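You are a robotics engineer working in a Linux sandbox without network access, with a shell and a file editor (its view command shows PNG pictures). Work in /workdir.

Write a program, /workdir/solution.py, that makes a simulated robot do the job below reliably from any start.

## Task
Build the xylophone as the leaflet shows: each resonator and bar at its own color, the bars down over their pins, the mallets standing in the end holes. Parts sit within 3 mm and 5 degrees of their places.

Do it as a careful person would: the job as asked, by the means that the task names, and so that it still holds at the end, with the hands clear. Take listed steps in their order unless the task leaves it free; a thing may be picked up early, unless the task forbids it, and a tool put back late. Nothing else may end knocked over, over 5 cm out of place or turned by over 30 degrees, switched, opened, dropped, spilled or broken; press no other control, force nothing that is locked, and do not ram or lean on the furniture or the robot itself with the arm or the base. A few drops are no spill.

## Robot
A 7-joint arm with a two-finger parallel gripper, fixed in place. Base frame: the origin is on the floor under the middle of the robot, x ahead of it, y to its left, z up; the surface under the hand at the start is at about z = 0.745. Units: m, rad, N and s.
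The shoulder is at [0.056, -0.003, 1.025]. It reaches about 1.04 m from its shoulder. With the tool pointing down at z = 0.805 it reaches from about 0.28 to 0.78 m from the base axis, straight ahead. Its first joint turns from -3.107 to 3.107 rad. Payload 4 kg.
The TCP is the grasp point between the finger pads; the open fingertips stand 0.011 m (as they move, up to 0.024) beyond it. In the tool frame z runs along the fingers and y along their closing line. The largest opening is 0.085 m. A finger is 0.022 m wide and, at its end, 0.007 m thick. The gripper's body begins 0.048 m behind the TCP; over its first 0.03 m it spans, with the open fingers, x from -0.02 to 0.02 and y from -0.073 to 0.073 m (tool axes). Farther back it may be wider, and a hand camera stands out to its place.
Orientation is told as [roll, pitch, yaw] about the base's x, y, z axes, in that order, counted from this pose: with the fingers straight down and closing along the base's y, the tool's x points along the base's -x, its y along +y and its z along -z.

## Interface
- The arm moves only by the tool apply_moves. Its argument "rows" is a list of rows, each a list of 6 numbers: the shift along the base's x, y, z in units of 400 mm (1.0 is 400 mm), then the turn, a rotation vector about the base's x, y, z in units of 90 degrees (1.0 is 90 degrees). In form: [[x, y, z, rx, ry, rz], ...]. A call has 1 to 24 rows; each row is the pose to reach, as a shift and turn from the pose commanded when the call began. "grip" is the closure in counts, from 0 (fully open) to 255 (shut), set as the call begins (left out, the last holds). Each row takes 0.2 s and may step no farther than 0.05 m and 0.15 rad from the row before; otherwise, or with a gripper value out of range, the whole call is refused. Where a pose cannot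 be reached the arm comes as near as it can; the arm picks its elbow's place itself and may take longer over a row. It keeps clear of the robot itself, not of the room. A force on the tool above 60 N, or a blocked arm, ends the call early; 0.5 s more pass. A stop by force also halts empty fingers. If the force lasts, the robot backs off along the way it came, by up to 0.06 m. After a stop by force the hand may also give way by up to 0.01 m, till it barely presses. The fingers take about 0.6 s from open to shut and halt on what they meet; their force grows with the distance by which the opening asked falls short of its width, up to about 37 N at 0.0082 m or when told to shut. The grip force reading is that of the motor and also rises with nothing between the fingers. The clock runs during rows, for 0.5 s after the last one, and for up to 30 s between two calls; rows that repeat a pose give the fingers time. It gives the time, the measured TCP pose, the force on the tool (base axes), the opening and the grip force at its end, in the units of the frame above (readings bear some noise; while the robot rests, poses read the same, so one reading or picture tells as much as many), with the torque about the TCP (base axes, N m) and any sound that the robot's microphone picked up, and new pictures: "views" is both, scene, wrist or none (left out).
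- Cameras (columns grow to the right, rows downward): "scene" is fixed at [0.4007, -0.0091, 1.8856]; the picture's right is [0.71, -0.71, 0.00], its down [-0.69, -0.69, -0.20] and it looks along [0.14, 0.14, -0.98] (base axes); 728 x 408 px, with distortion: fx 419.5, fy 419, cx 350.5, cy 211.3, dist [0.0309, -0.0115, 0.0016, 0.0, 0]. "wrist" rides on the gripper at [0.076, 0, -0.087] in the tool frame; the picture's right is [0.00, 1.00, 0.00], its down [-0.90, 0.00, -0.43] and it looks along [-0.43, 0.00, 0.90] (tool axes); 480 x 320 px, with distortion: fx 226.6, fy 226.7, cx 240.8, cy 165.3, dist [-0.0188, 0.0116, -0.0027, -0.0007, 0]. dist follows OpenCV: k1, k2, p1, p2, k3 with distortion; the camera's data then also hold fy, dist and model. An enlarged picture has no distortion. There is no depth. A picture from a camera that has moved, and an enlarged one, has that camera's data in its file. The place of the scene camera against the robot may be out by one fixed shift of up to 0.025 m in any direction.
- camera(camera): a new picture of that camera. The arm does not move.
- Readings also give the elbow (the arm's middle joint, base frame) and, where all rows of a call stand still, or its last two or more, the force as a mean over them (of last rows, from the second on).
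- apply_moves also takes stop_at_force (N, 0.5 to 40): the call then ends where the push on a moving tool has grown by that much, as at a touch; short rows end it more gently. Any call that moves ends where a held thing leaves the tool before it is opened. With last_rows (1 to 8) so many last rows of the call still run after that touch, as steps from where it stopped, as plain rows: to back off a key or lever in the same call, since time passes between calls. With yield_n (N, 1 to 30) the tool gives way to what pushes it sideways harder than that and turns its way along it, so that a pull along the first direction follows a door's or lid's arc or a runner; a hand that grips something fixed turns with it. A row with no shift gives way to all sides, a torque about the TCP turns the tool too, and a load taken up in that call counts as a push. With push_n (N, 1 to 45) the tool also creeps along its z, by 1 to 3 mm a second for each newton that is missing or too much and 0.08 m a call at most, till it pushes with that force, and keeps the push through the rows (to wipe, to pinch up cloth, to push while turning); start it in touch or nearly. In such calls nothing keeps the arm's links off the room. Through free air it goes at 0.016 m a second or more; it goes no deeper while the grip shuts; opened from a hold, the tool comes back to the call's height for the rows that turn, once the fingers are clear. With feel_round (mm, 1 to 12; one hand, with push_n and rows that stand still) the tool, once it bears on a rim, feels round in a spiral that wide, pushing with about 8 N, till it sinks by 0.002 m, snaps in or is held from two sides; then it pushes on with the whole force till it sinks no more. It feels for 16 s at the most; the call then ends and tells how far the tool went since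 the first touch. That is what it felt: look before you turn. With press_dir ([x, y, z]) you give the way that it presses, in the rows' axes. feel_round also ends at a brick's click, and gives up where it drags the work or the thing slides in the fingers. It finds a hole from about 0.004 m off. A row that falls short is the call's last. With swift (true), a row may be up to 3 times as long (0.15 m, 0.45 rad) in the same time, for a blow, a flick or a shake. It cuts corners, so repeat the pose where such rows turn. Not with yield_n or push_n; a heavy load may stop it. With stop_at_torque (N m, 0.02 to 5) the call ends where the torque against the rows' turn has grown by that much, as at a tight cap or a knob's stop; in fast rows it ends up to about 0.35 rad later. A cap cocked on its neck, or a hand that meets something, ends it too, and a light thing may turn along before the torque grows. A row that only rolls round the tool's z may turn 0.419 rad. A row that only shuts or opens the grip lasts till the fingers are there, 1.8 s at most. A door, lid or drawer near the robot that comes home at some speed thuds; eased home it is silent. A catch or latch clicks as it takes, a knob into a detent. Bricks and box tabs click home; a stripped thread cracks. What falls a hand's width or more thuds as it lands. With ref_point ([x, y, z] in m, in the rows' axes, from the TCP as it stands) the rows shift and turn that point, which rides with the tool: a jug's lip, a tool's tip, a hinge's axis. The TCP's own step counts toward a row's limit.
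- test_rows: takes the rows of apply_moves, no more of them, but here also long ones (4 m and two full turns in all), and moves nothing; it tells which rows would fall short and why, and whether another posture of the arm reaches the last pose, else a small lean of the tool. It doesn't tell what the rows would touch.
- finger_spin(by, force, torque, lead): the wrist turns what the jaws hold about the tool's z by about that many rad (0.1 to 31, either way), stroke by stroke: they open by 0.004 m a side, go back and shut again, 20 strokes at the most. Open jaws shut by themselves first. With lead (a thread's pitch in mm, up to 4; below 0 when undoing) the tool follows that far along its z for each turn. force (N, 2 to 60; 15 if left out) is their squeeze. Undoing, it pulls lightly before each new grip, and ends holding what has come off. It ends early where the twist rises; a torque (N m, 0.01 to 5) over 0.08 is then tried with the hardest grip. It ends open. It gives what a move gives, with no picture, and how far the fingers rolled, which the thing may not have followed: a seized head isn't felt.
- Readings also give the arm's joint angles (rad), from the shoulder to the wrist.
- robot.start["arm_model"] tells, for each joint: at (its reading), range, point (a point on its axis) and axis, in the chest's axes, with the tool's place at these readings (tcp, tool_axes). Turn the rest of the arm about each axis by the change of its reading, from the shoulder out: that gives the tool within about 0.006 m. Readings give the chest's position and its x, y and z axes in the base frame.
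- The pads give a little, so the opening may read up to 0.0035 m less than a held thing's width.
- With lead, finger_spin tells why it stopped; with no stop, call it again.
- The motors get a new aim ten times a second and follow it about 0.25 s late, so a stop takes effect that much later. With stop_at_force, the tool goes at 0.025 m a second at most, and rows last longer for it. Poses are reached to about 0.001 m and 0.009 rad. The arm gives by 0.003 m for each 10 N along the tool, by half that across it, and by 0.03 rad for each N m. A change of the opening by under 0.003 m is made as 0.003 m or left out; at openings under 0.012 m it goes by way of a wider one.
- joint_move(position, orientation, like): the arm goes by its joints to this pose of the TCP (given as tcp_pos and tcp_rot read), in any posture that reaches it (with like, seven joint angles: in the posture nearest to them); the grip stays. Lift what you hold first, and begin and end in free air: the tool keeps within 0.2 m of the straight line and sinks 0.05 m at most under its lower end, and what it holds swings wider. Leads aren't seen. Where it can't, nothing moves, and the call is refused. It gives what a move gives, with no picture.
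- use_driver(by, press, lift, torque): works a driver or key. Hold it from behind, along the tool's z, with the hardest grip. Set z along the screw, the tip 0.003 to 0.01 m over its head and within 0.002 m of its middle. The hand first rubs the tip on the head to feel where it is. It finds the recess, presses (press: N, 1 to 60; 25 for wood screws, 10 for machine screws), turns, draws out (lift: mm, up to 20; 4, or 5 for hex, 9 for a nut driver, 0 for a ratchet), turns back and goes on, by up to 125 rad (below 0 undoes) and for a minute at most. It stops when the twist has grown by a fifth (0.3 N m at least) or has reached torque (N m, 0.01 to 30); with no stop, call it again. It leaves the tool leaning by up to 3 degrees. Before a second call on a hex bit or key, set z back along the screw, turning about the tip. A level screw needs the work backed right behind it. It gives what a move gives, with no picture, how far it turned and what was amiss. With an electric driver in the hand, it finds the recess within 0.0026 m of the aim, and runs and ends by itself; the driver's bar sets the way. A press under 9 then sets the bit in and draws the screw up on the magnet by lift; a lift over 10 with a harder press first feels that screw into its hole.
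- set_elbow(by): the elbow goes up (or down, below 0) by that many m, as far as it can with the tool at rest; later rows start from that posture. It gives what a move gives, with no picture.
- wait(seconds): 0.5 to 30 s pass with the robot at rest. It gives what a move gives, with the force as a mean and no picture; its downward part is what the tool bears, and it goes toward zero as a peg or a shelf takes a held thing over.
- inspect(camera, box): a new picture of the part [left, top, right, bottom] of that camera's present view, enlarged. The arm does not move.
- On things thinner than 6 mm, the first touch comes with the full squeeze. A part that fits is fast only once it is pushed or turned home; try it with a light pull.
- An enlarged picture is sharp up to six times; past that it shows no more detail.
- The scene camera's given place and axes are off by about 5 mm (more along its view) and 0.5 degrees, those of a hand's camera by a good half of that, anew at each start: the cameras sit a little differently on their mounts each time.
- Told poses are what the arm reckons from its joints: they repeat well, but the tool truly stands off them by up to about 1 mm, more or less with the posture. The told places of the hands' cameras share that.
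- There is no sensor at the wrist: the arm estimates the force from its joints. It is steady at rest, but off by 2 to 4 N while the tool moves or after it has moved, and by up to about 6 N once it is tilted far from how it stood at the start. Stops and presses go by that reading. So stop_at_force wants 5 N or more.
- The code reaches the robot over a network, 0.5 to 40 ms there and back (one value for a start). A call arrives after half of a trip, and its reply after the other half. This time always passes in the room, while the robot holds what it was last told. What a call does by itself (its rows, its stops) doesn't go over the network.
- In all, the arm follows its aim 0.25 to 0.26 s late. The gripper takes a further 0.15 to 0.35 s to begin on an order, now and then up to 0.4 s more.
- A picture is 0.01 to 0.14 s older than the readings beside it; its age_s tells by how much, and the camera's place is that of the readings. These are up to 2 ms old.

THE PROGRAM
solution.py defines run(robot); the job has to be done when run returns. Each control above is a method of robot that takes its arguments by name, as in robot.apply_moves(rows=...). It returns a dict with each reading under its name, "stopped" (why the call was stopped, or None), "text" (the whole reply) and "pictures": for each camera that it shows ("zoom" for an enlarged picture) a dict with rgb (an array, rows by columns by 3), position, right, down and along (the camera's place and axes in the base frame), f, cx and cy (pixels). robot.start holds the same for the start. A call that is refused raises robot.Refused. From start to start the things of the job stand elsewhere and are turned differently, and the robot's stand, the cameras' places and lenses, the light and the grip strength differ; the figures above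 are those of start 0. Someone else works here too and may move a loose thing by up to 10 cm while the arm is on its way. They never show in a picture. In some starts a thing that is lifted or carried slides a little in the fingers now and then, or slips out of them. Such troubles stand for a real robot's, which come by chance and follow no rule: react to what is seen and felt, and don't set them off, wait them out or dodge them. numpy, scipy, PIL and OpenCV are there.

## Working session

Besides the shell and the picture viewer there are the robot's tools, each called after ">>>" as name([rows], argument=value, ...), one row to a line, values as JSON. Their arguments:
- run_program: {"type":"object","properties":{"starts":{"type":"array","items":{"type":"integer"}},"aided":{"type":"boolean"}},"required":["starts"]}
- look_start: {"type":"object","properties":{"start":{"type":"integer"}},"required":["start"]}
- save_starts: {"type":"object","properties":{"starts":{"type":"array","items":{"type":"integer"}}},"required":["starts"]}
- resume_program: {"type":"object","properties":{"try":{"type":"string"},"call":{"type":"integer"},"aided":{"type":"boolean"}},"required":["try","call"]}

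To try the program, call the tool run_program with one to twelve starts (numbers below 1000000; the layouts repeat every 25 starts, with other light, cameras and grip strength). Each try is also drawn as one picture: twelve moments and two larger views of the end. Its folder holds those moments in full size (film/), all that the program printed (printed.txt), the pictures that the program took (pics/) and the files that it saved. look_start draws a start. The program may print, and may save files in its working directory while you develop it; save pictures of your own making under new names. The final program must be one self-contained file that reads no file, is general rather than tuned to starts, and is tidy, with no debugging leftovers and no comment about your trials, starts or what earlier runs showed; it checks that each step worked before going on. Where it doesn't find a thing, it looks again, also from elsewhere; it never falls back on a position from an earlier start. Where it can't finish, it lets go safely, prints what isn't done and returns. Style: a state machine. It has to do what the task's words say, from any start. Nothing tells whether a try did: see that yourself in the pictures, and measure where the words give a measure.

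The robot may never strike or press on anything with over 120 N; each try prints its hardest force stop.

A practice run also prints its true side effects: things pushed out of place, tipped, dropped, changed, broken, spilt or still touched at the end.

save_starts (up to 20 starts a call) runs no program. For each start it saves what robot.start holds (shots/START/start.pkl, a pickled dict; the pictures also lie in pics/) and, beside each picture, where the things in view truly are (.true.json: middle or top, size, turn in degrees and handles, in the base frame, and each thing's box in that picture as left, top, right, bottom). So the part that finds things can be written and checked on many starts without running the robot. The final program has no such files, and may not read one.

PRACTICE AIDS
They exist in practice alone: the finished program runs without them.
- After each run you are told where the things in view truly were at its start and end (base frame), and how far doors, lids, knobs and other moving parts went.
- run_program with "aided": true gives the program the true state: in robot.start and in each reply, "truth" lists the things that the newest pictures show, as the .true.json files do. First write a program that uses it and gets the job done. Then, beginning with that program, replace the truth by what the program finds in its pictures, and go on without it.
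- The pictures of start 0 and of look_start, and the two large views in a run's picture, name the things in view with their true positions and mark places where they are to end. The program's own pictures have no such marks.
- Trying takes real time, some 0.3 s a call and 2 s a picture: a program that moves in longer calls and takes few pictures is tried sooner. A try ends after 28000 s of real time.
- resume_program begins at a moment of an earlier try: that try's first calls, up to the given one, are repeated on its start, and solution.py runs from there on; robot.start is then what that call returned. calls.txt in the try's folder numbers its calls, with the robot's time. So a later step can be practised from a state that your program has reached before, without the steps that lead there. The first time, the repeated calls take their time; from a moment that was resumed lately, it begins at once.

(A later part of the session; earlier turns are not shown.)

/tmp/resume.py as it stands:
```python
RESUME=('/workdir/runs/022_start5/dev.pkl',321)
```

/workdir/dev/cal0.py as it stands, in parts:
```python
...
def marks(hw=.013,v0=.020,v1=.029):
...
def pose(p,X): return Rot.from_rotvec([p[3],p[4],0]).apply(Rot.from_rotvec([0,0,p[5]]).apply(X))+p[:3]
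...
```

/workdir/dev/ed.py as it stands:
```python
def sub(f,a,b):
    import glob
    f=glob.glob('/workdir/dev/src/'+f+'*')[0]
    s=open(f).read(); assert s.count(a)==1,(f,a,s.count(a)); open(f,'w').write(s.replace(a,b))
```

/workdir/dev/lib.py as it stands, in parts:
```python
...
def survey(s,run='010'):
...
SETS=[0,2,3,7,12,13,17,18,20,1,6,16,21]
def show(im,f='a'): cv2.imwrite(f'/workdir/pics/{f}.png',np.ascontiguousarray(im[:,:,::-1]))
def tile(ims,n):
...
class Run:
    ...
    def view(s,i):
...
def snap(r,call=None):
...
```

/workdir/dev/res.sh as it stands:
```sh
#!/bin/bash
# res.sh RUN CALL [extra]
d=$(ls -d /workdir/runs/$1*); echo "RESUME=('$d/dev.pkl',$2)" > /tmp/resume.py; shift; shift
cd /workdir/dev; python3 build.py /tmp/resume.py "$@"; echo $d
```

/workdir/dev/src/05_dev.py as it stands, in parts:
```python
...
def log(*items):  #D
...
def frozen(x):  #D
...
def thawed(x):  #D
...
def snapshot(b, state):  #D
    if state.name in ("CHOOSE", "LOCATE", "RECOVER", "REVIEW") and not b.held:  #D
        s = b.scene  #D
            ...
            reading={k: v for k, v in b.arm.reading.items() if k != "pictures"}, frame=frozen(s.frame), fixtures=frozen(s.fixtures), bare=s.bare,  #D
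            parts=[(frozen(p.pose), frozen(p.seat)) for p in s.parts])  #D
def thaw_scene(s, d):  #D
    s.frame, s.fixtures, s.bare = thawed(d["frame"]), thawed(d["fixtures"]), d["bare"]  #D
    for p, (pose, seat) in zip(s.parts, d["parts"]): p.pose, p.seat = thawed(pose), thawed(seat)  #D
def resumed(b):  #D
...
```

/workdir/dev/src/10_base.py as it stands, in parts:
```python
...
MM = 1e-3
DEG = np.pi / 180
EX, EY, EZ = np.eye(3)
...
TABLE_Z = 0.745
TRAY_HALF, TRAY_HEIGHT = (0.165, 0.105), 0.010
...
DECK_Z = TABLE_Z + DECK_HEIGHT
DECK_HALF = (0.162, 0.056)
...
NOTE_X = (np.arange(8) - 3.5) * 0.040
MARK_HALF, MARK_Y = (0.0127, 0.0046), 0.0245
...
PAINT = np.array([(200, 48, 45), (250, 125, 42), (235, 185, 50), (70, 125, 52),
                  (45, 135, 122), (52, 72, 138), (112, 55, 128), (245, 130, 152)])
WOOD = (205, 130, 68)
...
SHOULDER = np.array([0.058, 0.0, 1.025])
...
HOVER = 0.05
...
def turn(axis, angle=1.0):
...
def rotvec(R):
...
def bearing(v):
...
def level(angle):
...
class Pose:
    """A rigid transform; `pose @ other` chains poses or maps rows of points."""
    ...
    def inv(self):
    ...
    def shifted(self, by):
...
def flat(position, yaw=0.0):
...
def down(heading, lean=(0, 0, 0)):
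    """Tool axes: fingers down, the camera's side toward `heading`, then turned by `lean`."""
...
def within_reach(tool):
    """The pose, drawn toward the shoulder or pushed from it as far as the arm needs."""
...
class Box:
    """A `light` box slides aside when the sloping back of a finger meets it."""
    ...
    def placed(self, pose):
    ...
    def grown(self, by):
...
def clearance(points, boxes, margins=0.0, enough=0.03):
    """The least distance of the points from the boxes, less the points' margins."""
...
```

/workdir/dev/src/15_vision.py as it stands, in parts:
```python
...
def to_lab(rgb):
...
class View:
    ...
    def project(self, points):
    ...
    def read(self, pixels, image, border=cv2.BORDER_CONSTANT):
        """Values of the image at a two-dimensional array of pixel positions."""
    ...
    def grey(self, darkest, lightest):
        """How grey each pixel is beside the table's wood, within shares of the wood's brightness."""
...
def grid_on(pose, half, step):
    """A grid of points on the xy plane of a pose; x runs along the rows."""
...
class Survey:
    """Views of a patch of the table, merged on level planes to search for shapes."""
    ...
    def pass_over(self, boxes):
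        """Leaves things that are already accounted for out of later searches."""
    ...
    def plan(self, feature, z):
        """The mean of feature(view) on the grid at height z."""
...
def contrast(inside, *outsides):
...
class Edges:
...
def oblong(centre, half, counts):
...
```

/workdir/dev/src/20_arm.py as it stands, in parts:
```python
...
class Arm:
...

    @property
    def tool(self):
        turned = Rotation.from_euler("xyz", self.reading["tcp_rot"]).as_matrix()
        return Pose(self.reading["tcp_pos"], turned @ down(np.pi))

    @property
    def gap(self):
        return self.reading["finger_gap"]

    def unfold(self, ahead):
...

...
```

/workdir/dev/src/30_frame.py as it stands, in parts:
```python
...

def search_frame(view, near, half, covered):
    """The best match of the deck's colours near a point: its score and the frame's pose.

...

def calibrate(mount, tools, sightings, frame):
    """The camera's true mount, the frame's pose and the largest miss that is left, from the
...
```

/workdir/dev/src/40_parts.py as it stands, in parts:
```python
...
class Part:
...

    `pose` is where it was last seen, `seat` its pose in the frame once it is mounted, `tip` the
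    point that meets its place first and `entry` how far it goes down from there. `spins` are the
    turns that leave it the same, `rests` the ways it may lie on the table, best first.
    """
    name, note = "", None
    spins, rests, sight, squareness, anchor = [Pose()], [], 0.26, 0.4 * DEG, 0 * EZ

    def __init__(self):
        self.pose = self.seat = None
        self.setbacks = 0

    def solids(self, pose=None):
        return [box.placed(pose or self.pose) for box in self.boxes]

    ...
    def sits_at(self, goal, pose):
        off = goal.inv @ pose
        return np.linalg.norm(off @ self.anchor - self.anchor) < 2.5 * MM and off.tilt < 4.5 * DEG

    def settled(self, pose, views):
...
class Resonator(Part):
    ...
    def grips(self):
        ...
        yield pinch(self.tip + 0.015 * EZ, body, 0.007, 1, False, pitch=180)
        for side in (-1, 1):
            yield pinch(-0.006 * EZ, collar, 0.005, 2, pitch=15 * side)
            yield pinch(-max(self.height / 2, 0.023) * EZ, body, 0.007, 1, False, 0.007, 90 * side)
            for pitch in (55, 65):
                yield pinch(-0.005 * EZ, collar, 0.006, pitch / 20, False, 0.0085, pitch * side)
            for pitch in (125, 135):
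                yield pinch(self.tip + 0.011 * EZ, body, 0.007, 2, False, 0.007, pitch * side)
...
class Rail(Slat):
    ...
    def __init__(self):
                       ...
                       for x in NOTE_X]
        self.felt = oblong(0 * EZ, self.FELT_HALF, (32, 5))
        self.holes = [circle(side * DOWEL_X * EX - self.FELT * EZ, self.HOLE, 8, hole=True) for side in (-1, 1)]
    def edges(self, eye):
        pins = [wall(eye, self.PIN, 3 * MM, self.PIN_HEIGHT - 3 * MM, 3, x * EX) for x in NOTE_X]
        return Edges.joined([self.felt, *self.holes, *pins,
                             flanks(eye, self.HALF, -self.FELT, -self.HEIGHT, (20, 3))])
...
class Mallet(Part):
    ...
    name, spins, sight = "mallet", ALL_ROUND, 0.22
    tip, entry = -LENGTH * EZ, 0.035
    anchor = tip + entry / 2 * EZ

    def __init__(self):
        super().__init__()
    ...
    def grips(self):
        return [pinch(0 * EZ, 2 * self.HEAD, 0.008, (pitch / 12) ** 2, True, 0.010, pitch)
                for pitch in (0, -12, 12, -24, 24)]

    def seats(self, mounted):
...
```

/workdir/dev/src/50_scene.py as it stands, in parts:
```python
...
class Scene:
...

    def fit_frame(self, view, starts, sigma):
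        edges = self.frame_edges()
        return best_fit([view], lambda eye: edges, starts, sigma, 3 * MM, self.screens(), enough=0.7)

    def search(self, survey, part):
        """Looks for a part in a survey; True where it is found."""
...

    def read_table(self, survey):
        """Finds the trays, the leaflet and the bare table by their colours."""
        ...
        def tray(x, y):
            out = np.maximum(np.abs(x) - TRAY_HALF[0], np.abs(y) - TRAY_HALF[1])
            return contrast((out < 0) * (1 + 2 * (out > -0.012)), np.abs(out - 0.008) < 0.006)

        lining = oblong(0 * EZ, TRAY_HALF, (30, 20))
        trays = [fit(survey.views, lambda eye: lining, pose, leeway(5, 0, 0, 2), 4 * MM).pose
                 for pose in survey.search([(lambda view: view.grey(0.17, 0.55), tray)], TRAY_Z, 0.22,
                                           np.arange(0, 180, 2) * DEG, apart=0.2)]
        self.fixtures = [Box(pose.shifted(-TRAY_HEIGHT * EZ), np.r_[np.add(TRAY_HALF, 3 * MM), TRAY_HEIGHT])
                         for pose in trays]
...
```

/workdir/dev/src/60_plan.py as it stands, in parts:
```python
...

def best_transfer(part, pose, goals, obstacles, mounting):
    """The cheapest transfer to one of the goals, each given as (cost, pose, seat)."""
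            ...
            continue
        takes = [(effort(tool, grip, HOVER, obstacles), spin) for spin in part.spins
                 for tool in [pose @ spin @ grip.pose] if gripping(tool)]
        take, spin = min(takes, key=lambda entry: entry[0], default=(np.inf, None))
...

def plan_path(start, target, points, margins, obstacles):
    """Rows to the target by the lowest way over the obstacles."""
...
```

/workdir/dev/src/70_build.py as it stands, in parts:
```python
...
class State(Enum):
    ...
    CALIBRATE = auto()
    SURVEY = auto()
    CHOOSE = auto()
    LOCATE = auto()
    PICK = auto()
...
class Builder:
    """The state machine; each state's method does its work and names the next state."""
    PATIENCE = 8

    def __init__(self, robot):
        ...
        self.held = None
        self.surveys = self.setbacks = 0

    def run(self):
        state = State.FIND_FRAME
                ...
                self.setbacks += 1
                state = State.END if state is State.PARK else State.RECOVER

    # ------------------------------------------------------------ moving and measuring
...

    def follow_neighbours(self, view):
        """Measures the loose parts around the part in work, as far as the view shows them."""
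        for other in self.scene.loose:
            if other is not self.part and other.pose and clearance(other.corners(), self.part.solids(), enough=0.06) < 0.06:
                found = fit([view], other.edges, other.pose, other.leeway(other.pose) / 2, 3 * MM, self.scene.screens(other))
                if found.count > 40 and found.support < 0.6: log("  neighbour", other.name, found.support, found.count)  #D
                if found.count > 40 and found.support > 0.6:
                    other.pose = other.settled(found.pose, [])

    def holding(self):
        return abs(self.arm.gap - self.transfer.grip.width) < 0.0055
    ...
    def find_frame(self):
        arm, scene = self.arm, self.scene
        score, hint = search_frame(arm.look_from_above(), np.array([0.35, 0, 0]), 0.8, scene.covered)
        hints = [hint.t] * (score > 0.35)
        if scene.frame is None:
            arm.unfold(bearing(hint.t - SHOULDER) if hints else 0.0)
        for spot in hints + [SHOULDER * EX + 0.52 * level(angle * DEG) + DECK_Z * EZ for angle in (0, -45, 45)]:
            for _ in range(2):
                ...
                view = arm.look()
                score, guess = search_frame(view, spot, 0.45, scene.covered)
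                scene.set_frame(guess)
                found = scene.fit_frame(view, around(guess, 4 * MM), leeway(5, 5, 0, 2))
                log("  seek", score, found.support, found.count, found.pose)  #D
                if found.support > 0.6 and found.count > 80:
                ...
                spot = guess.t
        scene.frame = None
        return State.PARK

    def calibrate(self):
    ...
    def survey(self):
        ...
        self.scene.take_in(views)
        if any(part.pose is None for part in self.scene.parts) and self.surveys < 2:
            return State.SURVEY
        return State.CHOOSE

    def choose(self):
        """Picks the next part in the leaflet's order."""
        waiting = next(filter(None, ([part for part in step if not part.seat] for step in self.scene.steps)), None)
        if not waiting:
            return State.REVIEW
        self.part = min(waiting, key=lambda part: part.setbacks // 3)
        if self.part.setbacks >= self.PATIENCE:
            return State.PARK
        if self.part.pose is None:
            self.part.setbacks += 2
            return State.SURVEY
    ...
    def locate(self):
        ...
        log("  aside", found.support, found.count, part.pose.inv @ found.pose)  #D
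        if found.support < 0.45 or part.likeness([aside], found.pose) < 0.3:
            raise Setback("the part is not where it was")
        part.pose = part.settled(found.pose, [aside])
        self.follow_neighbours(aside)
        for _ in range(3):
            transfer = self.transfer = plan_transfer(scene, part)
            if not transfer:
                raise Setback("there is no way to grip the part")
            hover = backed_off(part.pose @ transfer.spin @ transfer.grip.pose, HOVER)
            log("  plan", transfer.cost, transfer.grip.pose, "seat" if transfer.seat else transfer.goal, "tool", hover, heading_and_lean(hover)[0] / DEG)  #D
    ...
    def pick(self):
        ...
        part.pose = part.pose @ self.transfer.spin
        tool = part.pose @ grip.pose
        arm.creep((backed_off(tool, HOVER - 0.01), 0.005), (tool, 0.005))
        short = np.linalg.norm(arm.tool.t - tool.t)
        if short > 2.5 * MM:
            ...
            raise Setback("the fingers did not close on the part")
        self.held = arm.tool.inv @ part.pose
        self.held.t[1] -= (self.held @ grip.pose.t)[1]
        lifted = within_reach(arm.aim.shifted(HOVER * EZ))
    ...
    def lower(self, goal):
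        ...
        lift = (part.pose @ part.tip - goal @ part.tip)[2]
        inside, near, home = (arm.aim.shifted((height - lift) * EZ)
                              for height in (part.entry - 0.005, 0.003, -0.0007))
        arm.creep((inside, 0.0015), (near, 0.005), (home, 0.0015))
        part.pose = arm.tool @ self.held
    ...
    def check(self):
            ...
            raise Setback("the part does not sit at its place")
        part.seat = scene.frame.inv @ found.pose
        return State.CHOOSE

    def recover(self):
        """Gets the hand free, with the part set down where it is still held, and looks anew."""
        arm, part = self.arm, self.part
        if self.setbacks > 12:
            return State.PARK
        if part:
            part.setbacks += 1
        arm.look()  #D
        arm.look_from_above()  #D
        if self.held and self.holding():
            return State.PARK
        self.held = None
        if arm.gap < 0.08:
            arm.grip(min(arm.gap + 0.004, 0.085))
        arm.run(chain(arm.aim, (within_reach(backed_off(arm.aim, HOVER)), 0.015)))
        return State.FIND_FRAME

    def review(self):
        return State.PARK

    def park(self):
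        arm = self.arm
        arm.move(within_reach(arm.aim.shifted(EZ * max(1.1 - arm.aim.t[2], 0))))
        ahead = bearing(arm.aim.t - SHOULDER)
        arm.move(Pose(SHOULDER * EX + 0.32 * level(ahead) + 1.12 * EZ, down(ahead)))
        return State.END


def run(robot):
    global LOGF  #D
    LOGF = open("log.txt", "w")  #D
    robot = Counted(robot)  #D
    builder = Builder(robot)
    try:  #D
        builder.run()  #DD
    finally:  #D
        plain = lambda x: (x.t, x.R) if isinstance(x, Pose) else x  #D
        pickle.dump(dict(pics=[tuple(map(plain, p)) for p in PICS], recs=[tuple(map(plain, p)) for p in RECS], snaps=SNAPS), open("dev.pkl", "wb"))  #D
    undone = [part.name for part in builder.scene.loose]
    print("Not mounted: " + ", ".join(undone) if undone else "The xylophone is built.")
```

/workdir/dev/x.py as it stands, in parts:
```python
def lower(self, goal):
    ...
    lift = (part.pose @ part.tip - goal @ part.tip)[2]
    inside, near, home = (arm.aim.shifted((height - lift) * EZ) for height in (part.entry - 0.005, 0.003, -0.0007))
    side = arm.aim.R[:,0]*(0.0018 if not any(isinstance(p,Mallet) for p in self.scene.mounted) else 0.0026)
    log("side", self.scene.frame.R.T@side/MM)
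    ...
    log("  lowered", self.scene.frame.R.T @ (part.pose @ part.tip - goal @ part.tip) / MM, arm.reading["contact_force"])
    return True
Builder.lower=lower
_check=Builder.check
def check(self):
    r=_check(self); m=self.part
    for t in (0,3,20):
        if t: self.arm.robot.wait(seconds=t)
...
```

```bash
cd /workdir/dev && python3 - <<'EOF'
s=open('x.py').read()
s=s.replace("(0.0018 if not any(isinstance(p,Mallet) for p in self.scene.mounted) else 0.0026)","0.0022").replace("0.003, -0.0007","0.003, -0.002")
s=s.replace("    return True\n","""    for g in (0,.028,.032):
        if g: arm.grip(g)
        v=arm.look(part.corners()); G=self.scene.frame@Pose((np.sign(self.transfer.seat.t[0])*.18,0,.145))
        f=best_fit([v],part.edges,[part.pose]+part.seatings(G),leeway(2,.5,2,0),3*MM,self.scene.screens(part)); o=G.inv@f.pose
        log('later gap',arm.gap/MM,f.support,'head',o.t/MM,'rim',o@(-.145*EZ)/MM,'tip',o@part.tip/MM,o.tilt/DEG)
    return True
""",1).replace("(0,3,20)","(0,)")
open('x.py','w').write(s)
EOF
./res.sh 022 321 x.py
```

```text
1809 lines
/workdir/runs/022_start5
```

>>> resume_program(try="022_start5", call=321)

```text
start 5: the program ran to its end; ended at 598 s after 45 calls; force stops 0; side effects: none; picture: runs/027_start5/film.png
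truly, at the start (base frame, m): xylophone frame middle [0.564, -0.003, 0.793], turned -85.0 degrees; red resonator middle [0.486, -0.313, 0.795], turned -90.0 degrees; red xylophone bar middle [0.495, 0.332, 0.761], turned 1.0 degrees; orange resonator middle [0.428, -0.257, 0.791], turned -90.0 degrees; orange xylophone bar middle [0.621, 0.326, 0.761], turned 1.0 degrees; yellow resonator middle [0.544, -0.313, 0.787], turned -90.0 degrees; yellow xylophone bar middle [0.36, 0.337, 0.761], turned -175.0 degrees; green resonator middle [0.37, -0.257, 0.785], turned -90.0 degrees; green xylophone bar middle [0.579, 0.333, 0.761], turned 1.0 degrees; teal resonator middle [0.428, -0.313, 0.781], turned -90.0 degrees; teal xylophone bar middle [0.453, 0.323, 0.761], turned 1.0 degrees; blue resonator middle [0.544, -0.257, 0.778], turned -90.0 degrees; blue xylophone bar middle [0.663, 0.335, 0.761], turned 1.0 degrees; purple resonator middle [0.37, -0.313, 0.776], turned -90.0 degrees; purple xylophone bar middle [0.537, 0.325, 0.761], turned 1.0 degrees; pink resonator middle [0.486, -0.257, 0.774], turned -90.0 degrees
truly, at the end (base frame, m): xylophone frame middle [0.564, -0.003, 0.793], turned -85.0 degrees; red resonator middle [0.553, 0.137, 0.801], turned -40.0 degrees; red xylophone bar middle [0.552, 0.139, 0.853], turned -85.0 degrees; orange resonator middle [0.556, 0.098, 0.805], turned 4.0 degrees; orange xylophone bar middle [0.556, 0.097, 0.853], turned -85.0 degrees; yellow resonator middle [0.559, 0.057, 0.809], turned 6.0 degrees; yellow xylophone bar middle [0.559, 0.059, 0.853], turned -85.0 degrees; green xylophone bar middle [0.562, 0.017, 0.853], turned -85.0 degrees; teal xylophone bar middle [0.565, -0.021, 0.853], turned -85.0 degrees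; blue resonator middle [0.57, -0.063, 0.818], turned 168.0 degrees; blue xylophone bar middle [0.568, -0.061, 0.853], turned -85.0 degrees; purple resonator middle [0.573, -0.103, 0.82], turned -99.0 degrees; purple xylophone bar middle [0.572, -0.101, 0.853], turned -85.0 degrees; pink resonator middle [0.576, -0.141, 0.821], turned 4.0 degrees; pink xylophone bar middle [0.577, -0.142, 0.853], turned -85.0 degrees; pin rail middle [0.521, -0.006, 0.848], turned -85.0 degrees
The xylophone is built.
```

```bash
cd /workdir/dev && grep -E "^side |lowered|later|check|SETB|stop" /workdir/runs/027_start5/log.txt | cut -c1-170
```

```text
side [-0.6, 2.1, 0.0]
  lowered [-0.1, 3.1, -1.3] [1.0, -0.2, 2.9]
later gap 24.80 0.98 head [-0.0, 2.6, -1.1] rim [0.2, 1.7, -146.1] tip [0.2, 1.5, -181.1] 0.36
later gap 28.00 0.99 head [1.1, 4.1, -1.1] rim [0.1, 2.4, -146.1] tip [-0.2, 2.0, -181.1] 0.80
later gap 32.00 1.00 head [1.1, 4.2, -1.1] rim [0.1, 2.4, -146.1] tip [-0.1, 1.9, -181.1] 0.82
  check 0.98 54 <4.1 -1.9 -1.4 y0.0 t1.4>
later 0 1.00 head [0.8, 4.4, -1.3] rim [0.5, 0.8, -146.3] tip [0.4, -0.0, -181.3] 1.42
side [1.1, 1.9, 0.0]
  lowered [0.5, 1.9, -0.7] [1.9, 0.0, 5.4]
later gap 24.80 0.98 head [0.2, 1.7, -0.6] rim [0.6, 1.4, -145.6] tip [0.8, 1.4, -180.6] 0.21
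later gap 28.00 0.98 head [-3.0, -6.5, -0.3] rim [0.0, 0.0, -145.1] tip [0.8, 1.6, -180.1] 2.85
later gap 32.40 1.00 head [-2.9, -6.3, -0.1] rim [-0.8, -1.6, -145.0] tip [-0.3, -0.5, -180.0] 2.02
  check 0.80 54 <-5.7 -0.6 1.0 y-0.0 t1.5>
later 0 0.99 head [-2.7, -5.9, 0.8] rim [-0.6, -1.5, -144.1] tip [-0.1, -0.4, -179.1] 1.92
```

```bash
cd /workdir/dev && cat > /tmp/a.py <<'EOF'
from lib import *
for s in SETS[:11]:
    V,F,T=survey(s); sc=Scene(); sc.frame=F
    sv=Survey(V,F@Pose((0,.02,0)),(.62,.4),[sc.frame_box()]); sc.read_table(sv)
    ms=[p for p in sc.parts if isinstance(p,Mallet)]
    import io,contextlib
    with contextlib.redirect_stdout(io.StringIO()):
        for m in ms: sc.search(sv,m)
    out=[]
    for b in sc.fixtures[:2]:
        o=F.inv@b.pose
        if o.t[0]>0:
            P=b.pose if np.dot(b.pose.R[:,0],F.R[:,1])>0 else b.pose@END_FOR_END[1]
            print(s,(o.t[:2]*1e3).round(),round((F.inv@P).yaw/DEG),[((P.inv@(m.pose@m.tip))*1e3).round().tolist() for m in ms if m.pose])
EOF
python3 - < /tmp/a.py
```

```text
0 [308. -93.] 84 [[119.0, -12.0, 9.0], [134.0, 58.0, 10.0]]
2 [329. -71.] 86 [[133.0, 23.0, 9.0], [128.0, 75.0, 10.0]]
3 [307. -71.] 90 [[123.0, -9.0, 10.0], [127.0, 49.0, 10.0]]
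7 [315. -97.] 84 [[128.0, 9.0, 10.0], [129.0, 66.0, 12.0]]
12 [312. -60.] 91 [[133.0, -5.0, 9.0], [132.0, 53.0, 10.0]]
13 [352.  49.] 101 []
17 [338. -29.] 98 [[128.0, 21.0, 9.0], [127.0, 76.0, 10.0]]
18 [312. -84.] 84 [[134.0, 19.0, 8.0], [127.0, 71.0, 8.0]]
20 [333. -71.] 90 [[137.0, 25.0, 9.0], [126.0, 75.0, 10.0]]
1 [ 314. -119.] 87 [[124.0, 58.0, 7.0]]
6 [350. -84.] 92 [[126.0, 82.0, 5.0], [120.0, 19.0, 5.0]]
```

```bash
cd /workdir/dev && cat > /tmp/a.py <<'EOF'
from lib import *
ims=[]
for s in (13,0,3,1):
    V,F,T=survey(s); sc=Scene(); sc.frame=F
    sv=Survey(V,F@Pose((0,.02,0)),(.62,.4),[sc.frame_box()]); sc.read_table(sv)
    im=np.dstack([sv.plan(lambda v:v.rgb[...,k],TRAY_Z) for k in range(3)]).astype(np.uint8)
    G=flat([*(F@Pose((0,.02,0))).t[:2],0],F.yaw)
    for b in sc.fixtures[:2]:
        c=(G.inv@(b.pose@(np.array([(1,1,0),(1,-1,0),(-1,-1,0),(-1,1,0)])*b.half)))[:,:2]/.002+(310,200)
        cv2.polylines(im,[c.round().astype(np.int32)],True,(0,255,0),1)
    ims.append(im[::-1])
show(tile(ims,2))
EOF
python3 - < /tmp/a.py
```

```text
(no output)
```

View /workdir/pics/a.png

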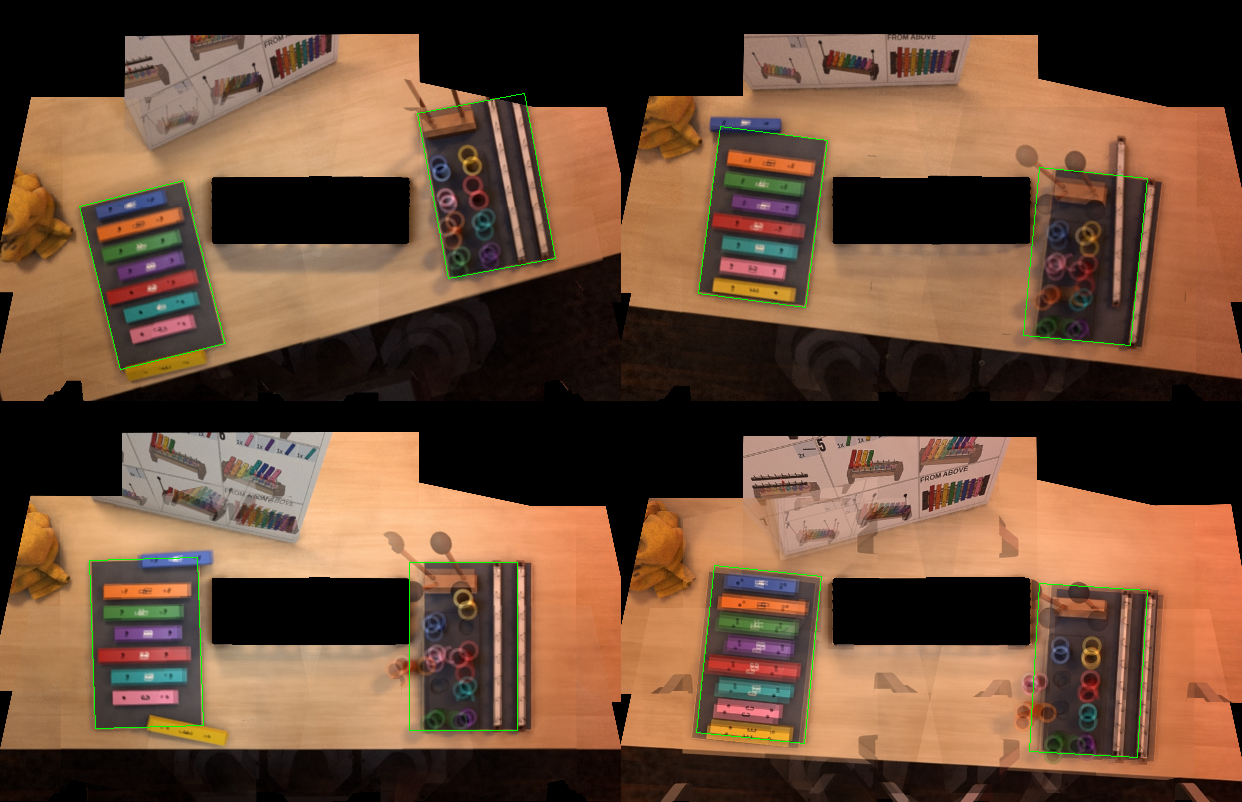

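```bash
cd /workdir/dev && python3 - <<'EOF'
from ed import sub
import re
# ---- frame search on two planes
s=open('src/30_frame.py').read()
a=s.index('def search_frame'); b=s.index('def calibrate')
s=s[:a]+'''def search_frame(view, near, half, bars):
    """The best match of the deck's colours near a point: its score and the frame's pose.

    The notes of the mounted `bars` show those in place of their marks.
    """
    step = 3 * MM
    ground = grid_on(flat([*near[:2], DECK_Z]), (half, half), step)
    local = grid_on(Pose(), (0.18, 0.18), step)
    paints = (to_lab([PAINT])[0] - to_lab([[WOOD]])[0])[:, 1:]
    reach = np.zeros(8)
    reach[[bar.note for bar in bars]] = [bar.half[0] for bar in bars]
    layers = []
    for z, notes in ((0.0, reach == 0), (Rail.HEIGHT + Bar.THICKNESS, reach > 0)):
        if notes.any():
            chroma = view.read(view.project(ground + z * EZ), view.lab[..., 1:] * view.clear[..., None])
            layers.append((chroma - cv2.blur(chroma, (15, 15)), notes))
    best = (-1.0, None)
    for yaw in np.arange(0, 360, 3) * DEG:
        x, y, _ = np.moveaxis(flat((0, 0, 0), yaw).inv @ local, -1, 0)
        note = np.abs(x[..., None] - NOTE_X).argmin(axis=-1)
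        painted = (np.abs(x - NOTE_X[note]) < MARK_HALF[0]) & (
            (np.abs(np.abs(y) - MARK_Y) < MARK_HALF[1]) | (np.abs(y) < reach[note]))
        pattern = cv2.GaussianBlur(paints[note] * painted[..., None], (0, 0), 0.8)
        pattern -= cv2.blur(pattern, (15, 15))
        deck = (np.abs(x) < DECK_HALF[0]) & (np.abs(y) < np.maximum(reach[note], 0.03) + 0.015)
        match = power = 0
        for chroma, notes in layers:
            field = np.float32(deck & notes[note])
            match += cv2.matchTemplate(chroma, pattern * field[..., None], cv2.TM_CCORR)
            power += cv2.matchTemplate((chroma ** 2).sum(axis=2) + 4, field, cv2.TM_CCORR)
        score = match / np.sqrt(power * (pattern[deck] ** 2).sum())
        row, column = np.unravel_index(score.argmax(), score.shape)
        if score[row, column] > best[0]:
            middle = len(local) // 2
            best = (float(score[row, column]), flat(ground[row + middle, column + middle], yaw))
    return best


'''+s[b:]
open('src/30_frame.py','w').write(s)

sub('50','''    @property
    def covered(self):
        return [part.note for part in self.mounted if isinstance(part, Bar)]

    def frame_edges(self):
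        felts = [part.felt.placed(part.seat) for part in self.mounted if isinstance(part, Rail)]
        return Edges.joined([deck_edges(note for note in range(8) if note not in self.covered), *felts])
''','''    @property
    def bars(self):
        return [part for part in self.mounted if isinstance(part, Bar)]

    def frame_edges(self, kinds):
        """The deck's edges, and the top faces of the mounted parts of some kinds."""
        faces = [part.face.placed(part.seat) for part in self.mounted if isinstance(part, kinds)]
        return Edges.joined([deck_edges(set(range(8)) - {bar.note for bar in self.bars}), *faces])
''')
sub('50','''    def fit_frame(self, view, starts, sigma):
        edges = self.frame_edges()
''','''    def fit_frame(self, view, starts, sigma, kinds=Rail):
        edges = self.frame_edges(kinds)
''')
sub('40','''        self.felt = oblong(0 * EZ, self.FELT_HALF, (32, 5))''','''        self.face = oblong(0 * EZ, self.FELT_HALF, (32, 5))''')
sub('40','''[self.felt, *self.holes''','''[self.face, *self.holes''')
sub('50','''            out = np.maximum(np.abs(x) - TRAY_HALF[0], np.abs(y) - TRAY_HALF[1])
            return contrast((out < 0) * (1 + 2 * (out > -0.012)), np.abs(out - 0.008) < 0.006)

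        lining = oblong(0 * EZ, TRAY_HALF, (30, 20))
        trays = [fit(survey.views, lambda eye: lining, pose, leeway(5, 0, 0, 2), 4 * MM).pose
                 for pose in survey.search([(lambda view: view.grey(0.17, 0.55), tray)], TRAY_Z, 0.22,
                                           np.arange(0, 180, 2) * DEG, apart=0.2)]
''','''            return np.maximum(np.abs(x) - TRAY_HALF[0], np.abs(y) - TRAY_HALF[1])

        clues = [(lambda view: view.grey(0.17, 0.55), lambda x, y: contrast(tray(x, y) < 0)),
                 (lambda view: view.wooden,
                  lambda x, y: contrast(np.abs(tray(x, y) - 0.008) < 0.006, np.abs(tray(x, y) + 0.008) < 0.006))]
        lining = oblong(0 * EZ, TRAY_HALF, (30, 20))
        trays = [fit(survey.views, lambda eye: lining, pose, leeway(5, 0, 0, 2), 4 * MM).pose
                 for pose in survey.search(clues, TRAY_Z, 0.22, np.arange(0, 180, 2) * DEG, apart=0.2)]
''')
EOF
sed -i 's/for s in (13,0,3,1)/for s in (13,0,3,1,7,12,18,6,16)/; s/show(tile(ims,2))/show(cv2.resize(tile(ims,3),None,fx=.75,fy=.75,interpolation=cv2.INTER_AREA))/' /tmp/a.py; python3 - < /tmp/a.py
```

```text
(no output)
```

View /workdir/pics/a.png

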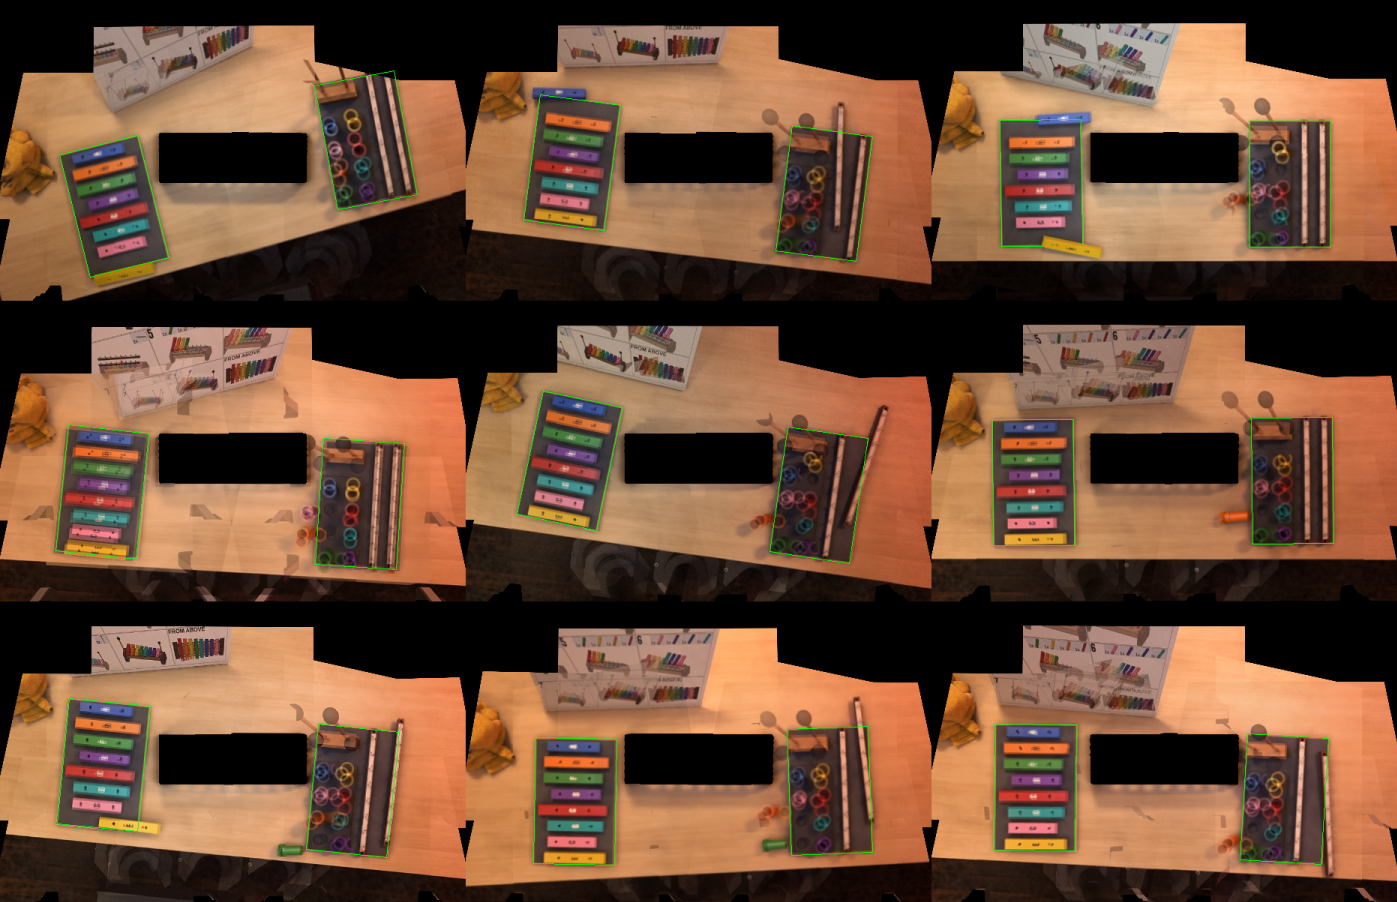

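```bash
cd /workdir/dev && python3 - <<'EOF'
from ed import sub
# ---- parts
sub('40','''        self.pose = self.seat = None
        self.setbacks = 0
''','''        self.pose = self.seat = None
        self.lost = True
        self.setbacks = 0
        self.false_places, self.failed_grips = [], []
''')
sub('40','''    `pose` is where it was last seen, `seat` its pose in the frame once it is mounted, `tip` the
    point that meets its place first and `entry` how far it goes down from there. `spins` are the
    turns that leave it the same, `rests` the ways it may lie on the table, best first.
''','''    `pose` is where it was last seen, `seat` its pose in the frame once it is mounted, `tip` the
    point that meets its place first, `entry` how far it goes down from there and `lodge` how far
    it is then eased against the wall of its hole. `spins` are the turns that leave it the same,
    `rests` the ways it may lie on the table, best first.
''')
sub('40','''    spins, rests, sight, squareness, anchor = [Pose()], [], 0.26, 0.4 * DEG, 0 * EZ
''','''    spins, rests, sight, squareness, anchor, lodge = [Pose()], [], 0.26, 0.4 * DEG, 0 * EZ, 0.0
''')
sub('40','''    tip, entry = -LENGTH * EZ, 0.035
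''','''    tip, entry, lodge = -LENGTH * EZ, 0.036, 0.003
''')
sub('40','''        return np.linalg.norm(off @ self.anchor - self.anchor) < 2.5 * MM and off.tilt < 4.5 * DEG
''','''        turned = off.tilt if self.spins is ALL_ROUND else np.linalg.norm(rotvec(off.R))
        return np.linalg.norm(off @ self.anchor - self.anchor) < 2.5 * MM and turned < 4.5 * DEG
''')
sub('40','''    anchor = tip + entry / 2 * EZ
''','''    anchor = tip + entry / 2 * EZ
    rests = [Pose((LENGTH / 2, 0, HEAD), turn(EY, np.arccos((HEAD - SHAFT) / LENGTH)))]
''')
sub('40','''        return [pinch(0 * EZ, 2 * self.HEAD, 0.008, (pitch / 12) ** 2, True, 0.010, pitch)
                for pitch in (0, -12, 12, -24, 24)]
''','''        for side in (-1, 1):
            for pitch in (0, 12, 24):
                yield pinch(0 * EZ, 2 * self.HEAD, 0.008, (pitch / 12) ** 2, True, 0.010, pitch * side)
            yield pinch(0 * EZ, 2 * self.HEAD, 0.008, 8, True, 0.004, 35 * side)
            yield pinch(0 * EZ, 2 * self.HEAD, 0.008, 2, False, 0.008, 90 * side)
''')
# ---- scene
s=open('src/50_scene.py').read()
a=s.index('    def search(self'); b=s.index('    def read_table')
s=s[:a]+'''    def confirm(self, views, part):
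        """Measures a part anew as far as the views show it; it is lost where they show it gone."""
        found = best_fit(views, part.edges, part.seatings(part.pose), part.leeway(part.pose) / 2, 3 * MM,
                         self.screens(part), enough=0.6)
        if found.count > 40 and found.support < 0.6 or part.seat and found.count > 40 and not part.sits_at(part.pose, found.pose): log("  doubt", part.name, found.support, found.count, part.pose.inv @ found.pose)  #D
        if found.count > 40:
            if found.support < 0.4 or part.seat and not part.sits_at(part.pose, found.pose):
                part.lost, part.seat = True, None
            elif found.support > 0.6 and not part.seat:
                part.pose = part.settled(found.pose, [])

    def search(self, survey, part):
        """Looks for a lost part in a survey."""
        ample = 1.5 * len(part.edges(np.array([0.1, 0.1, 0.4])).points)

        def merit(found):
            doubts = sum(np.linalg.norm(found.pose.t - place) < 0.01 for place in part.false_places)
            return (found.support * part.likeness(survey.views, found.pose) * min(found.count / ample, 1)
                    * 0.8 ** doubts)

        starts = [start for guess in part.guesses(survey) if part.likeness(survey.views, guess) > 0.2
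                  for start in part.variants(guess)] + [part.pose] * bool(part.pose)
        best = max((fit(survey.views, part.edges, start, part.leeway(start), 4 * MM) for start in starts),
                   key=merit, default=None)
        log("  search", part.name, best and (round(best.support, 2), best.count, round(merit(best), 2), best.pose))  #D
        if best and merit(best) > 0.35:
            part.pose, part.lost = part.settled(best.pose, survey.views), False
            survey.pass_over([box.grown(3 * MM) for box in part.solids()])

    def revise(self, survey):
        """Sees whether the loose parts are still where they were, and searches for the others."""
        for part in self.loose:
            if not part.lost:
                self.confirm(survey.views, part)
        survey.pass_over([box.grown(3 * MM) for part in self.parts if not part.lost for box in part.solids()])
        for kind, part in product((Bar, Rail, Mallet, Resonator), self.parts):
            if part.lost and isinstance(part, kind):
                self.search(survey, part)

    def take_in(self, views):
        """Finds the fixtures and all loose parts in views of the whole table."""
        survey = Survey(views, self.frame @ Pose((0, 0.02, 0)), (0.62, 0.40), [self.frame_box()])
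        self.read_table(survey)
        self.revise(survey)
        for part in self.loose:
            if isinstance(part, Mallet) and not part.lost and part.pose.tilt < 10 * DEG:
                self.fixtures.append(Box(Pose(part.pose @ part.tip, self.frame.R), np.array([0.03, 0.02, 0.033])))

'''+s[b:]
open('src/50_scene.py','w').write(s)
# ---- plan
sub('60','''        takes = [(effort(tool, grip, HOVER, obstacles), spin) for spin in part.spins
''','''        takes = [(effort(tool, grip, HOVER, obstacles) + mistrust(part, tool), spin) for spin in part.spins
''')
sub('60','''def best_transfer(''','''def mistrust(part, tool):
    """The added cost of a grip that is like one that has failed."""
    return 5 * sum(np.linalg.norm(failed.t - tool.t) < 0.008 and np.abs(failed.R - tool.R).max() < 0.35
                   for failed in part.failed_grips)


def best_transfer(''')
sub('60','''def plan_path(''','''def plan_shelving(scene, part, grip):
    """The best goal on the table for a part that is held by this grip, or None."""
    obstacles = scene.obstacles(part)[1:]
    for rest in part.rests:
        options = [(cost + effort(goal @ grip.pose, grip, HOVER, obstacles), goal)
                   for cost, spot, _ in stopovers(scene, part, rest) for spin in part.spins
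                   for goal in [spot @ spin] if gripping(goal @ grip.pose)]
        cost, goal = min(options, key=lambda option: option[0], default=(np.inf, None))
        if cost < np.inf:
            return goal
    return None


def plan_path(''')
# ---- builder
sub('70','''    SURVEY = auto()
''','''    SURVEY = auto()
    SEARCH = auto()
''')
sub('70','''        self.surveys = self.setbacks = 0
''','''        self.surveys = self.setbacks = 0
        self.reviewed = True
''')
sub('70','''                state = State.END if state is State.PARK else State.RECOVER
''','''                if state is State.PARK:
                    break
                state = State.RECOVER if self.setbacks <= self.ENDURANCE else State.PARK
''')
sub('70','''    PATIENCE = 8
''','''    PATIENCE, ENDURANCE = 8, 30
''')
s=open('src/70_build.py').read()
a=s.index('    def follow_neighbours'); b=s.index('    def holding')
s=s[:a]+'''    def follow_neighbours(self, view):
        """Measures the loose parts around the part in work, as far as the view shows them."""
        for other in self.scene.loose:
            if other is not self.part and not other.lost and clearance(
                    other.corners(), self.part.solids(), enough=0.06) < 0.06:
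                self.scene.confirm([view], other)

'''+s[b:]
a=s.index('    def recover'); b=s.index('def run(robot)')
s=s[:a]+'''    def recover(self):
        """Gets the hand free, with the part set down where it is still held."""
        arm, part = self.arm, self.part
        arm.look()  #D
        arm.look_from_above()  #D
        if self.held and self.holding():
            self.rise()
            goal = plan_shelving(self.scene, part, self.transfer.grip)
            if goal and self.transfer.seat:
                self.transfer = Transfer(self.transfer.grip, Pose(), goal, None, 0.0)
                return State.SET_DOWN
        self.free_hand()
        if part and not part.seat:
            part.lost = True
            part.setbacks += 1
        return State.FIND_FRAME if arm.mount is arm.told_mount else State.REVIEW

    def rise(self):
        """Draws the hand up, giving up where it meets something."""
        self.arm.creep((within_reach(backed_off(self.arm.aim, HOVER)), 0.005), force=15.0)

    def free_hand(self):
        """Lets go of what is held once it rests on something, and draws the hand up."""
        arm = self.arm
        if self.held:
            self.part.pose = arm.tool @ self.held
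            if self.holding():
                arm.creep((arm.aim.shifted((TABLE_Z - self.part.corners()[:, 2].min() - 0.01) * EZ), 0.004))
                self.part.pose = arm.tool @ self.held
            self.held = None
        if self.transfer and arm.gap < self.transfer.grip.opening - 2 * MM:
            arm.grip(self.transfer.grip.opening)
        self.rise()

    def review(self):
        """Sees that the frame is where it was and that the mounted parts sit at their places."""
        arm, scene = self.arm, self.scene
        views = []
        for side in (-1, 1):
            half = Box(scene.frame @ Pose(side * 0.09 * EX), np.array([0.11, 0.09, 0.02]))
            self.go_to_see(half.pose.t, scene.frame.yaw + 90 * DEG, 0.30, 5 * DEG, gap=0.085)
            views.append(arm.look(half.corners()))
            found = scene.fit_frame(views[-1], around(scene.frame, 4 * MM), leeway(2, 0.7, 0.1, 0.5), Slat)
            log("  frame", found.support, found.count, scene.frame.inv @ found.pose)  #D
            if found.support < 0.5:
                return State.FIND_FRAME
            scene.set_frame(found.pose)
        for part in scene.mounted:
            if isinstance(part, (Bar, Mallet)) or not scene.bars:
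                scene.confirm(views, part)
        self.reviewed = True
        return State.SEARCH if any(part.lost for part in scene.parts) else State.CHOOSE

    def park(self):
        """Leaves the hand empty and clear of everything."""
        arm = self.arm
        self.free_hand()
        arm.move(within_reach(arm.aim.shifted(EZ * max(1.1 - arm.aim.t[2], 0))))
        ahead = bearing(arm.aim.t - SHOULDER)
        arm.move(Pose(SHOULDER * EX + 0.32 * level(ahead) + 1.12 * EZ, down(ahead)))
        return State.END


'''+s[b:]
open('src/70_build.py','w').write(s)
sub('70','''        score, hint = search_frame(arm.look_from_above(), np.array([0.35, 0, 0]), 0.8, scene.covered)
        hints = [hint.t] * (score > 0.35)
        if scene.frame is None:
            arm.unfold(bearing(hint.t - SHOULDER) if hints else 0.0)
''','''        score, hint = search_frame(arm.look_from_above(), np.array([0.35, 0, 0]), 0.8, scene.bars)
        hints = [hint.t] * (score > 0.35)
        if scene.frame:
            hints.insert(0, scene.frame.t)
        else:
            arm.unfold(bearing(hint.t - SHOULDER) if hints else 0.0)
''')
sub('70','''spot, 0.45, scene.covered)''','''spot, 0.45, scene.bars)''')
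sub('70','''leeway(5, 5, 0, 2))
                log("  seek"''','''leeway(5, 5, 0, 2), Slat)
                log("  seek"''')
sub('70','''        scene.frame = None
        return State.PARK
''','''        return State.PARK
''')
sub('70','''        if any(part.pose is None for part in self.scene.parts) and self.surveys < 2:
            return State.SURVEY
        return State.CHOOSE
''','''        if any(part.lost for part in self.scene.parts) and self.surveys < 2:
            return State.SURVEY
        return State.CHOOSE

    def search(self):
        """Looks from three sides around the place where a lost part was last."""
        scene = self.scene
        part = next((part for part in scene.parts if part.lost and part.pose), None)
        if part:
            spot, views = np.r_[part.pose.t[:2], TABLE_Z + 0.04], []
            for twist, aside in ((-50, 14), (0, 0), (50, -14)):
                self.go_to_see(spot, bearing(spot - SHOULDER) + twist * DEG, 0.40, sides=(aside * DEG,), gap=0.085)
                views.append(self.arm.look_ahead())
            scene.revise(Survey(views, Pose(spot), (0.3, 0.3), [scene.frame_box()]))
        return State.SURVEY if any(part.lost for part in scene.parts) else State.CHOOSE
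''')
sub('70','''        waiting = next(filter(None, ([part for part in step if not part.seat] for step in self.scene.steps)), None)
        if not waiting:
            return State.REVIEW
        self.part = min(waiting, key=lambda part: part.setbacks // 3)
        if self.part.setbacks >= self.PATIENCE:
            return State.PARK
        if self.part.pose is None:
''','''        step = next((step for step in self.scene.steps if not all(part.seat for part in step)), [])
        if not (self.reviewed or any(part.seat for part in step)):
            return State.REVIEW
        self.part = min((part for part in step if not part.seat), key=lambda part: part.setbacks // 3, default=None)
        if not self.part or self.part.setbacks >= self.PATIENCE:
            return State.PARK
        if self.part.lost:
''')
sub('70','''        if found.support < 0.45 or part.likeness([aside], found.pose) < 0.3:
            raise''','''        if found.support < 0.45 or part.likeness([aside], found.pose) < 0.3:
            part.false_places.append(part.pose.t)
            raise''')
sub('70','''        self.follow_neighbours(aside)
''','''        self.follow_neighbours(aside)
        for seat in part.seats(scene.mounted):
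            if part.sits_at(scene.frame @ seat, part.pose):
                part.seat = scene.frame.inv @ part.pose
                return State.CHOOSE
''')
sub('70','''        tool = part.pose @ grip.pose
        arm.creep(''','''        tool = part.pose @ grip.pose
        part.failed_grips.append(tool)
        arm.creep(''')
sub('70','''        self.held = arm.tool.inv @ part.pose
''','''        part.failed_grips.pop()
        self.held = arm.tool.inv @ part.pose
''')
sub('70','''        inside, near, home = (arm.aim.shifted((height - lift) * EZ)
                              for height in (part.entry - 0.005, 0.003, -0.0007))
''','''        aside = part.lodge * level(arm.aim.yaw)
        inside, near, home = (arm.aim.shifted((height - lift) * EZ + shift)
                              for height, shift in ((part.entry - 0.005, 0), (0.003, aside), (-0.0007, aside)))
''')
sub('70','''        part.seat = scene.frame.inv @ found.pose
        return State.CHOOSE
''','''        part.seat, self.reviewed = scene.frame.inv @ found.pose, False
        return State.CHOOSE
''')
sub('05','''part, b.seat''' if False else '''    for p, (pose, seat) in zip(s.parts, d["parts"]): p.pose, p.seat = thawed(pose), thawed(seat)  #D''','''    for p, (pose, seat, *more) in zip(s.parts, d["parts"]): p.pose, p.seat = thawed(pose), thawed(seat); p.lost = more[0] if more else pose is None  #D''')
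sub('05','''(frozen(p.pose), frozen(p.seat)) for''','''(frozen(p.pose), frozen(p.seat), p.lost) for''')
sub('05','''("CHOOSE", "LOCATE", "RECOVER", "REVIEW") and not b.held''','''("CHOOSE", "LOCATE", "REVIEW", "SEARCH", "SURVEY") and not b.held''')
EOF
python3 build.py; python3 - <<'EOF'
import sys; sys.path.insert(0,'/workdir/dev')
from lib import *
R=Run('024'); s=snap('024',321); F=s.frame
for i in range(6,len(R.pics)):
    v=R.view(i); t=time.time(); sc,g=search_frame(v,F.t if v.tool else np.array([.35,0,0]),.45 if v.tool else .8,s.bars); s.set_frame(g)
    f=s.fit_frame(v,around(g,4*MM),leeway(5,5,0,2),Slat); log(i,sc,F.inv@g,f.support,f.count,F.inv@f.pose,time.time()-t)
EOF
```

```text
1895 lines
6 0.76 <21.2 -17.6 0.4 y1.0 t0.3> 0.94 669 <23.1 -16.5 0.8 y0.7 t0.3> 2.55
7 0.76 <21.2 -17.6 0.4 y1.0 t0.3> 0.93 666 <23.2 -16.5 0.7 y0.7 t0.3> 2.49
8 0.72 <-0.3 -3.0 0.4 y1.0 t0.3> 0.77 649 <-0.6 -0.4 0.2 y0.1 t0.3> 1.12
9 0.72 <-0.3 -3.0 0.4 y1.0 t0.3> 0.79 654 <-0.9 -0.4 0.4 y0.2 t0.3> 1.08
10 0.72 <-0.3 -3.0 0.4 y1.0 t0.3> 0.80 651 <-0.8 -0.6 0.4 y0.2 t0.3> 1.10
11 0.74 <-0.3 -3.0 0.4 y1.0 t0.3> 0.78 649 <-0.3 -0.6 0.1 y0.2 t0.3> 1.06
12 0.43 <-0.0 -0.0 0.5 y-2.0 t0.3> 0.89 298 <1.4 -1.0 3.0 y-0.4 t0.3> 1.05
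13 0.68 <-0.3 -3.0 0.4 y1.0 t0.3> 0.81 645 <-0.6 -0.7 0.9 y0.1 t0.3> 1.07
14 0.40 <-143.8 -26.6 0.2 y1.0 t0.3> 0.20 621 <-149.3 -29.8 2.8 y1.3 t0.3> 1.43
15 0.72 <-3.0 0.3 0.5 y1.0 t0.3> 0.76 634 <-1.0 -0.5 0.8 y0.1 t0.3> 1.06
```

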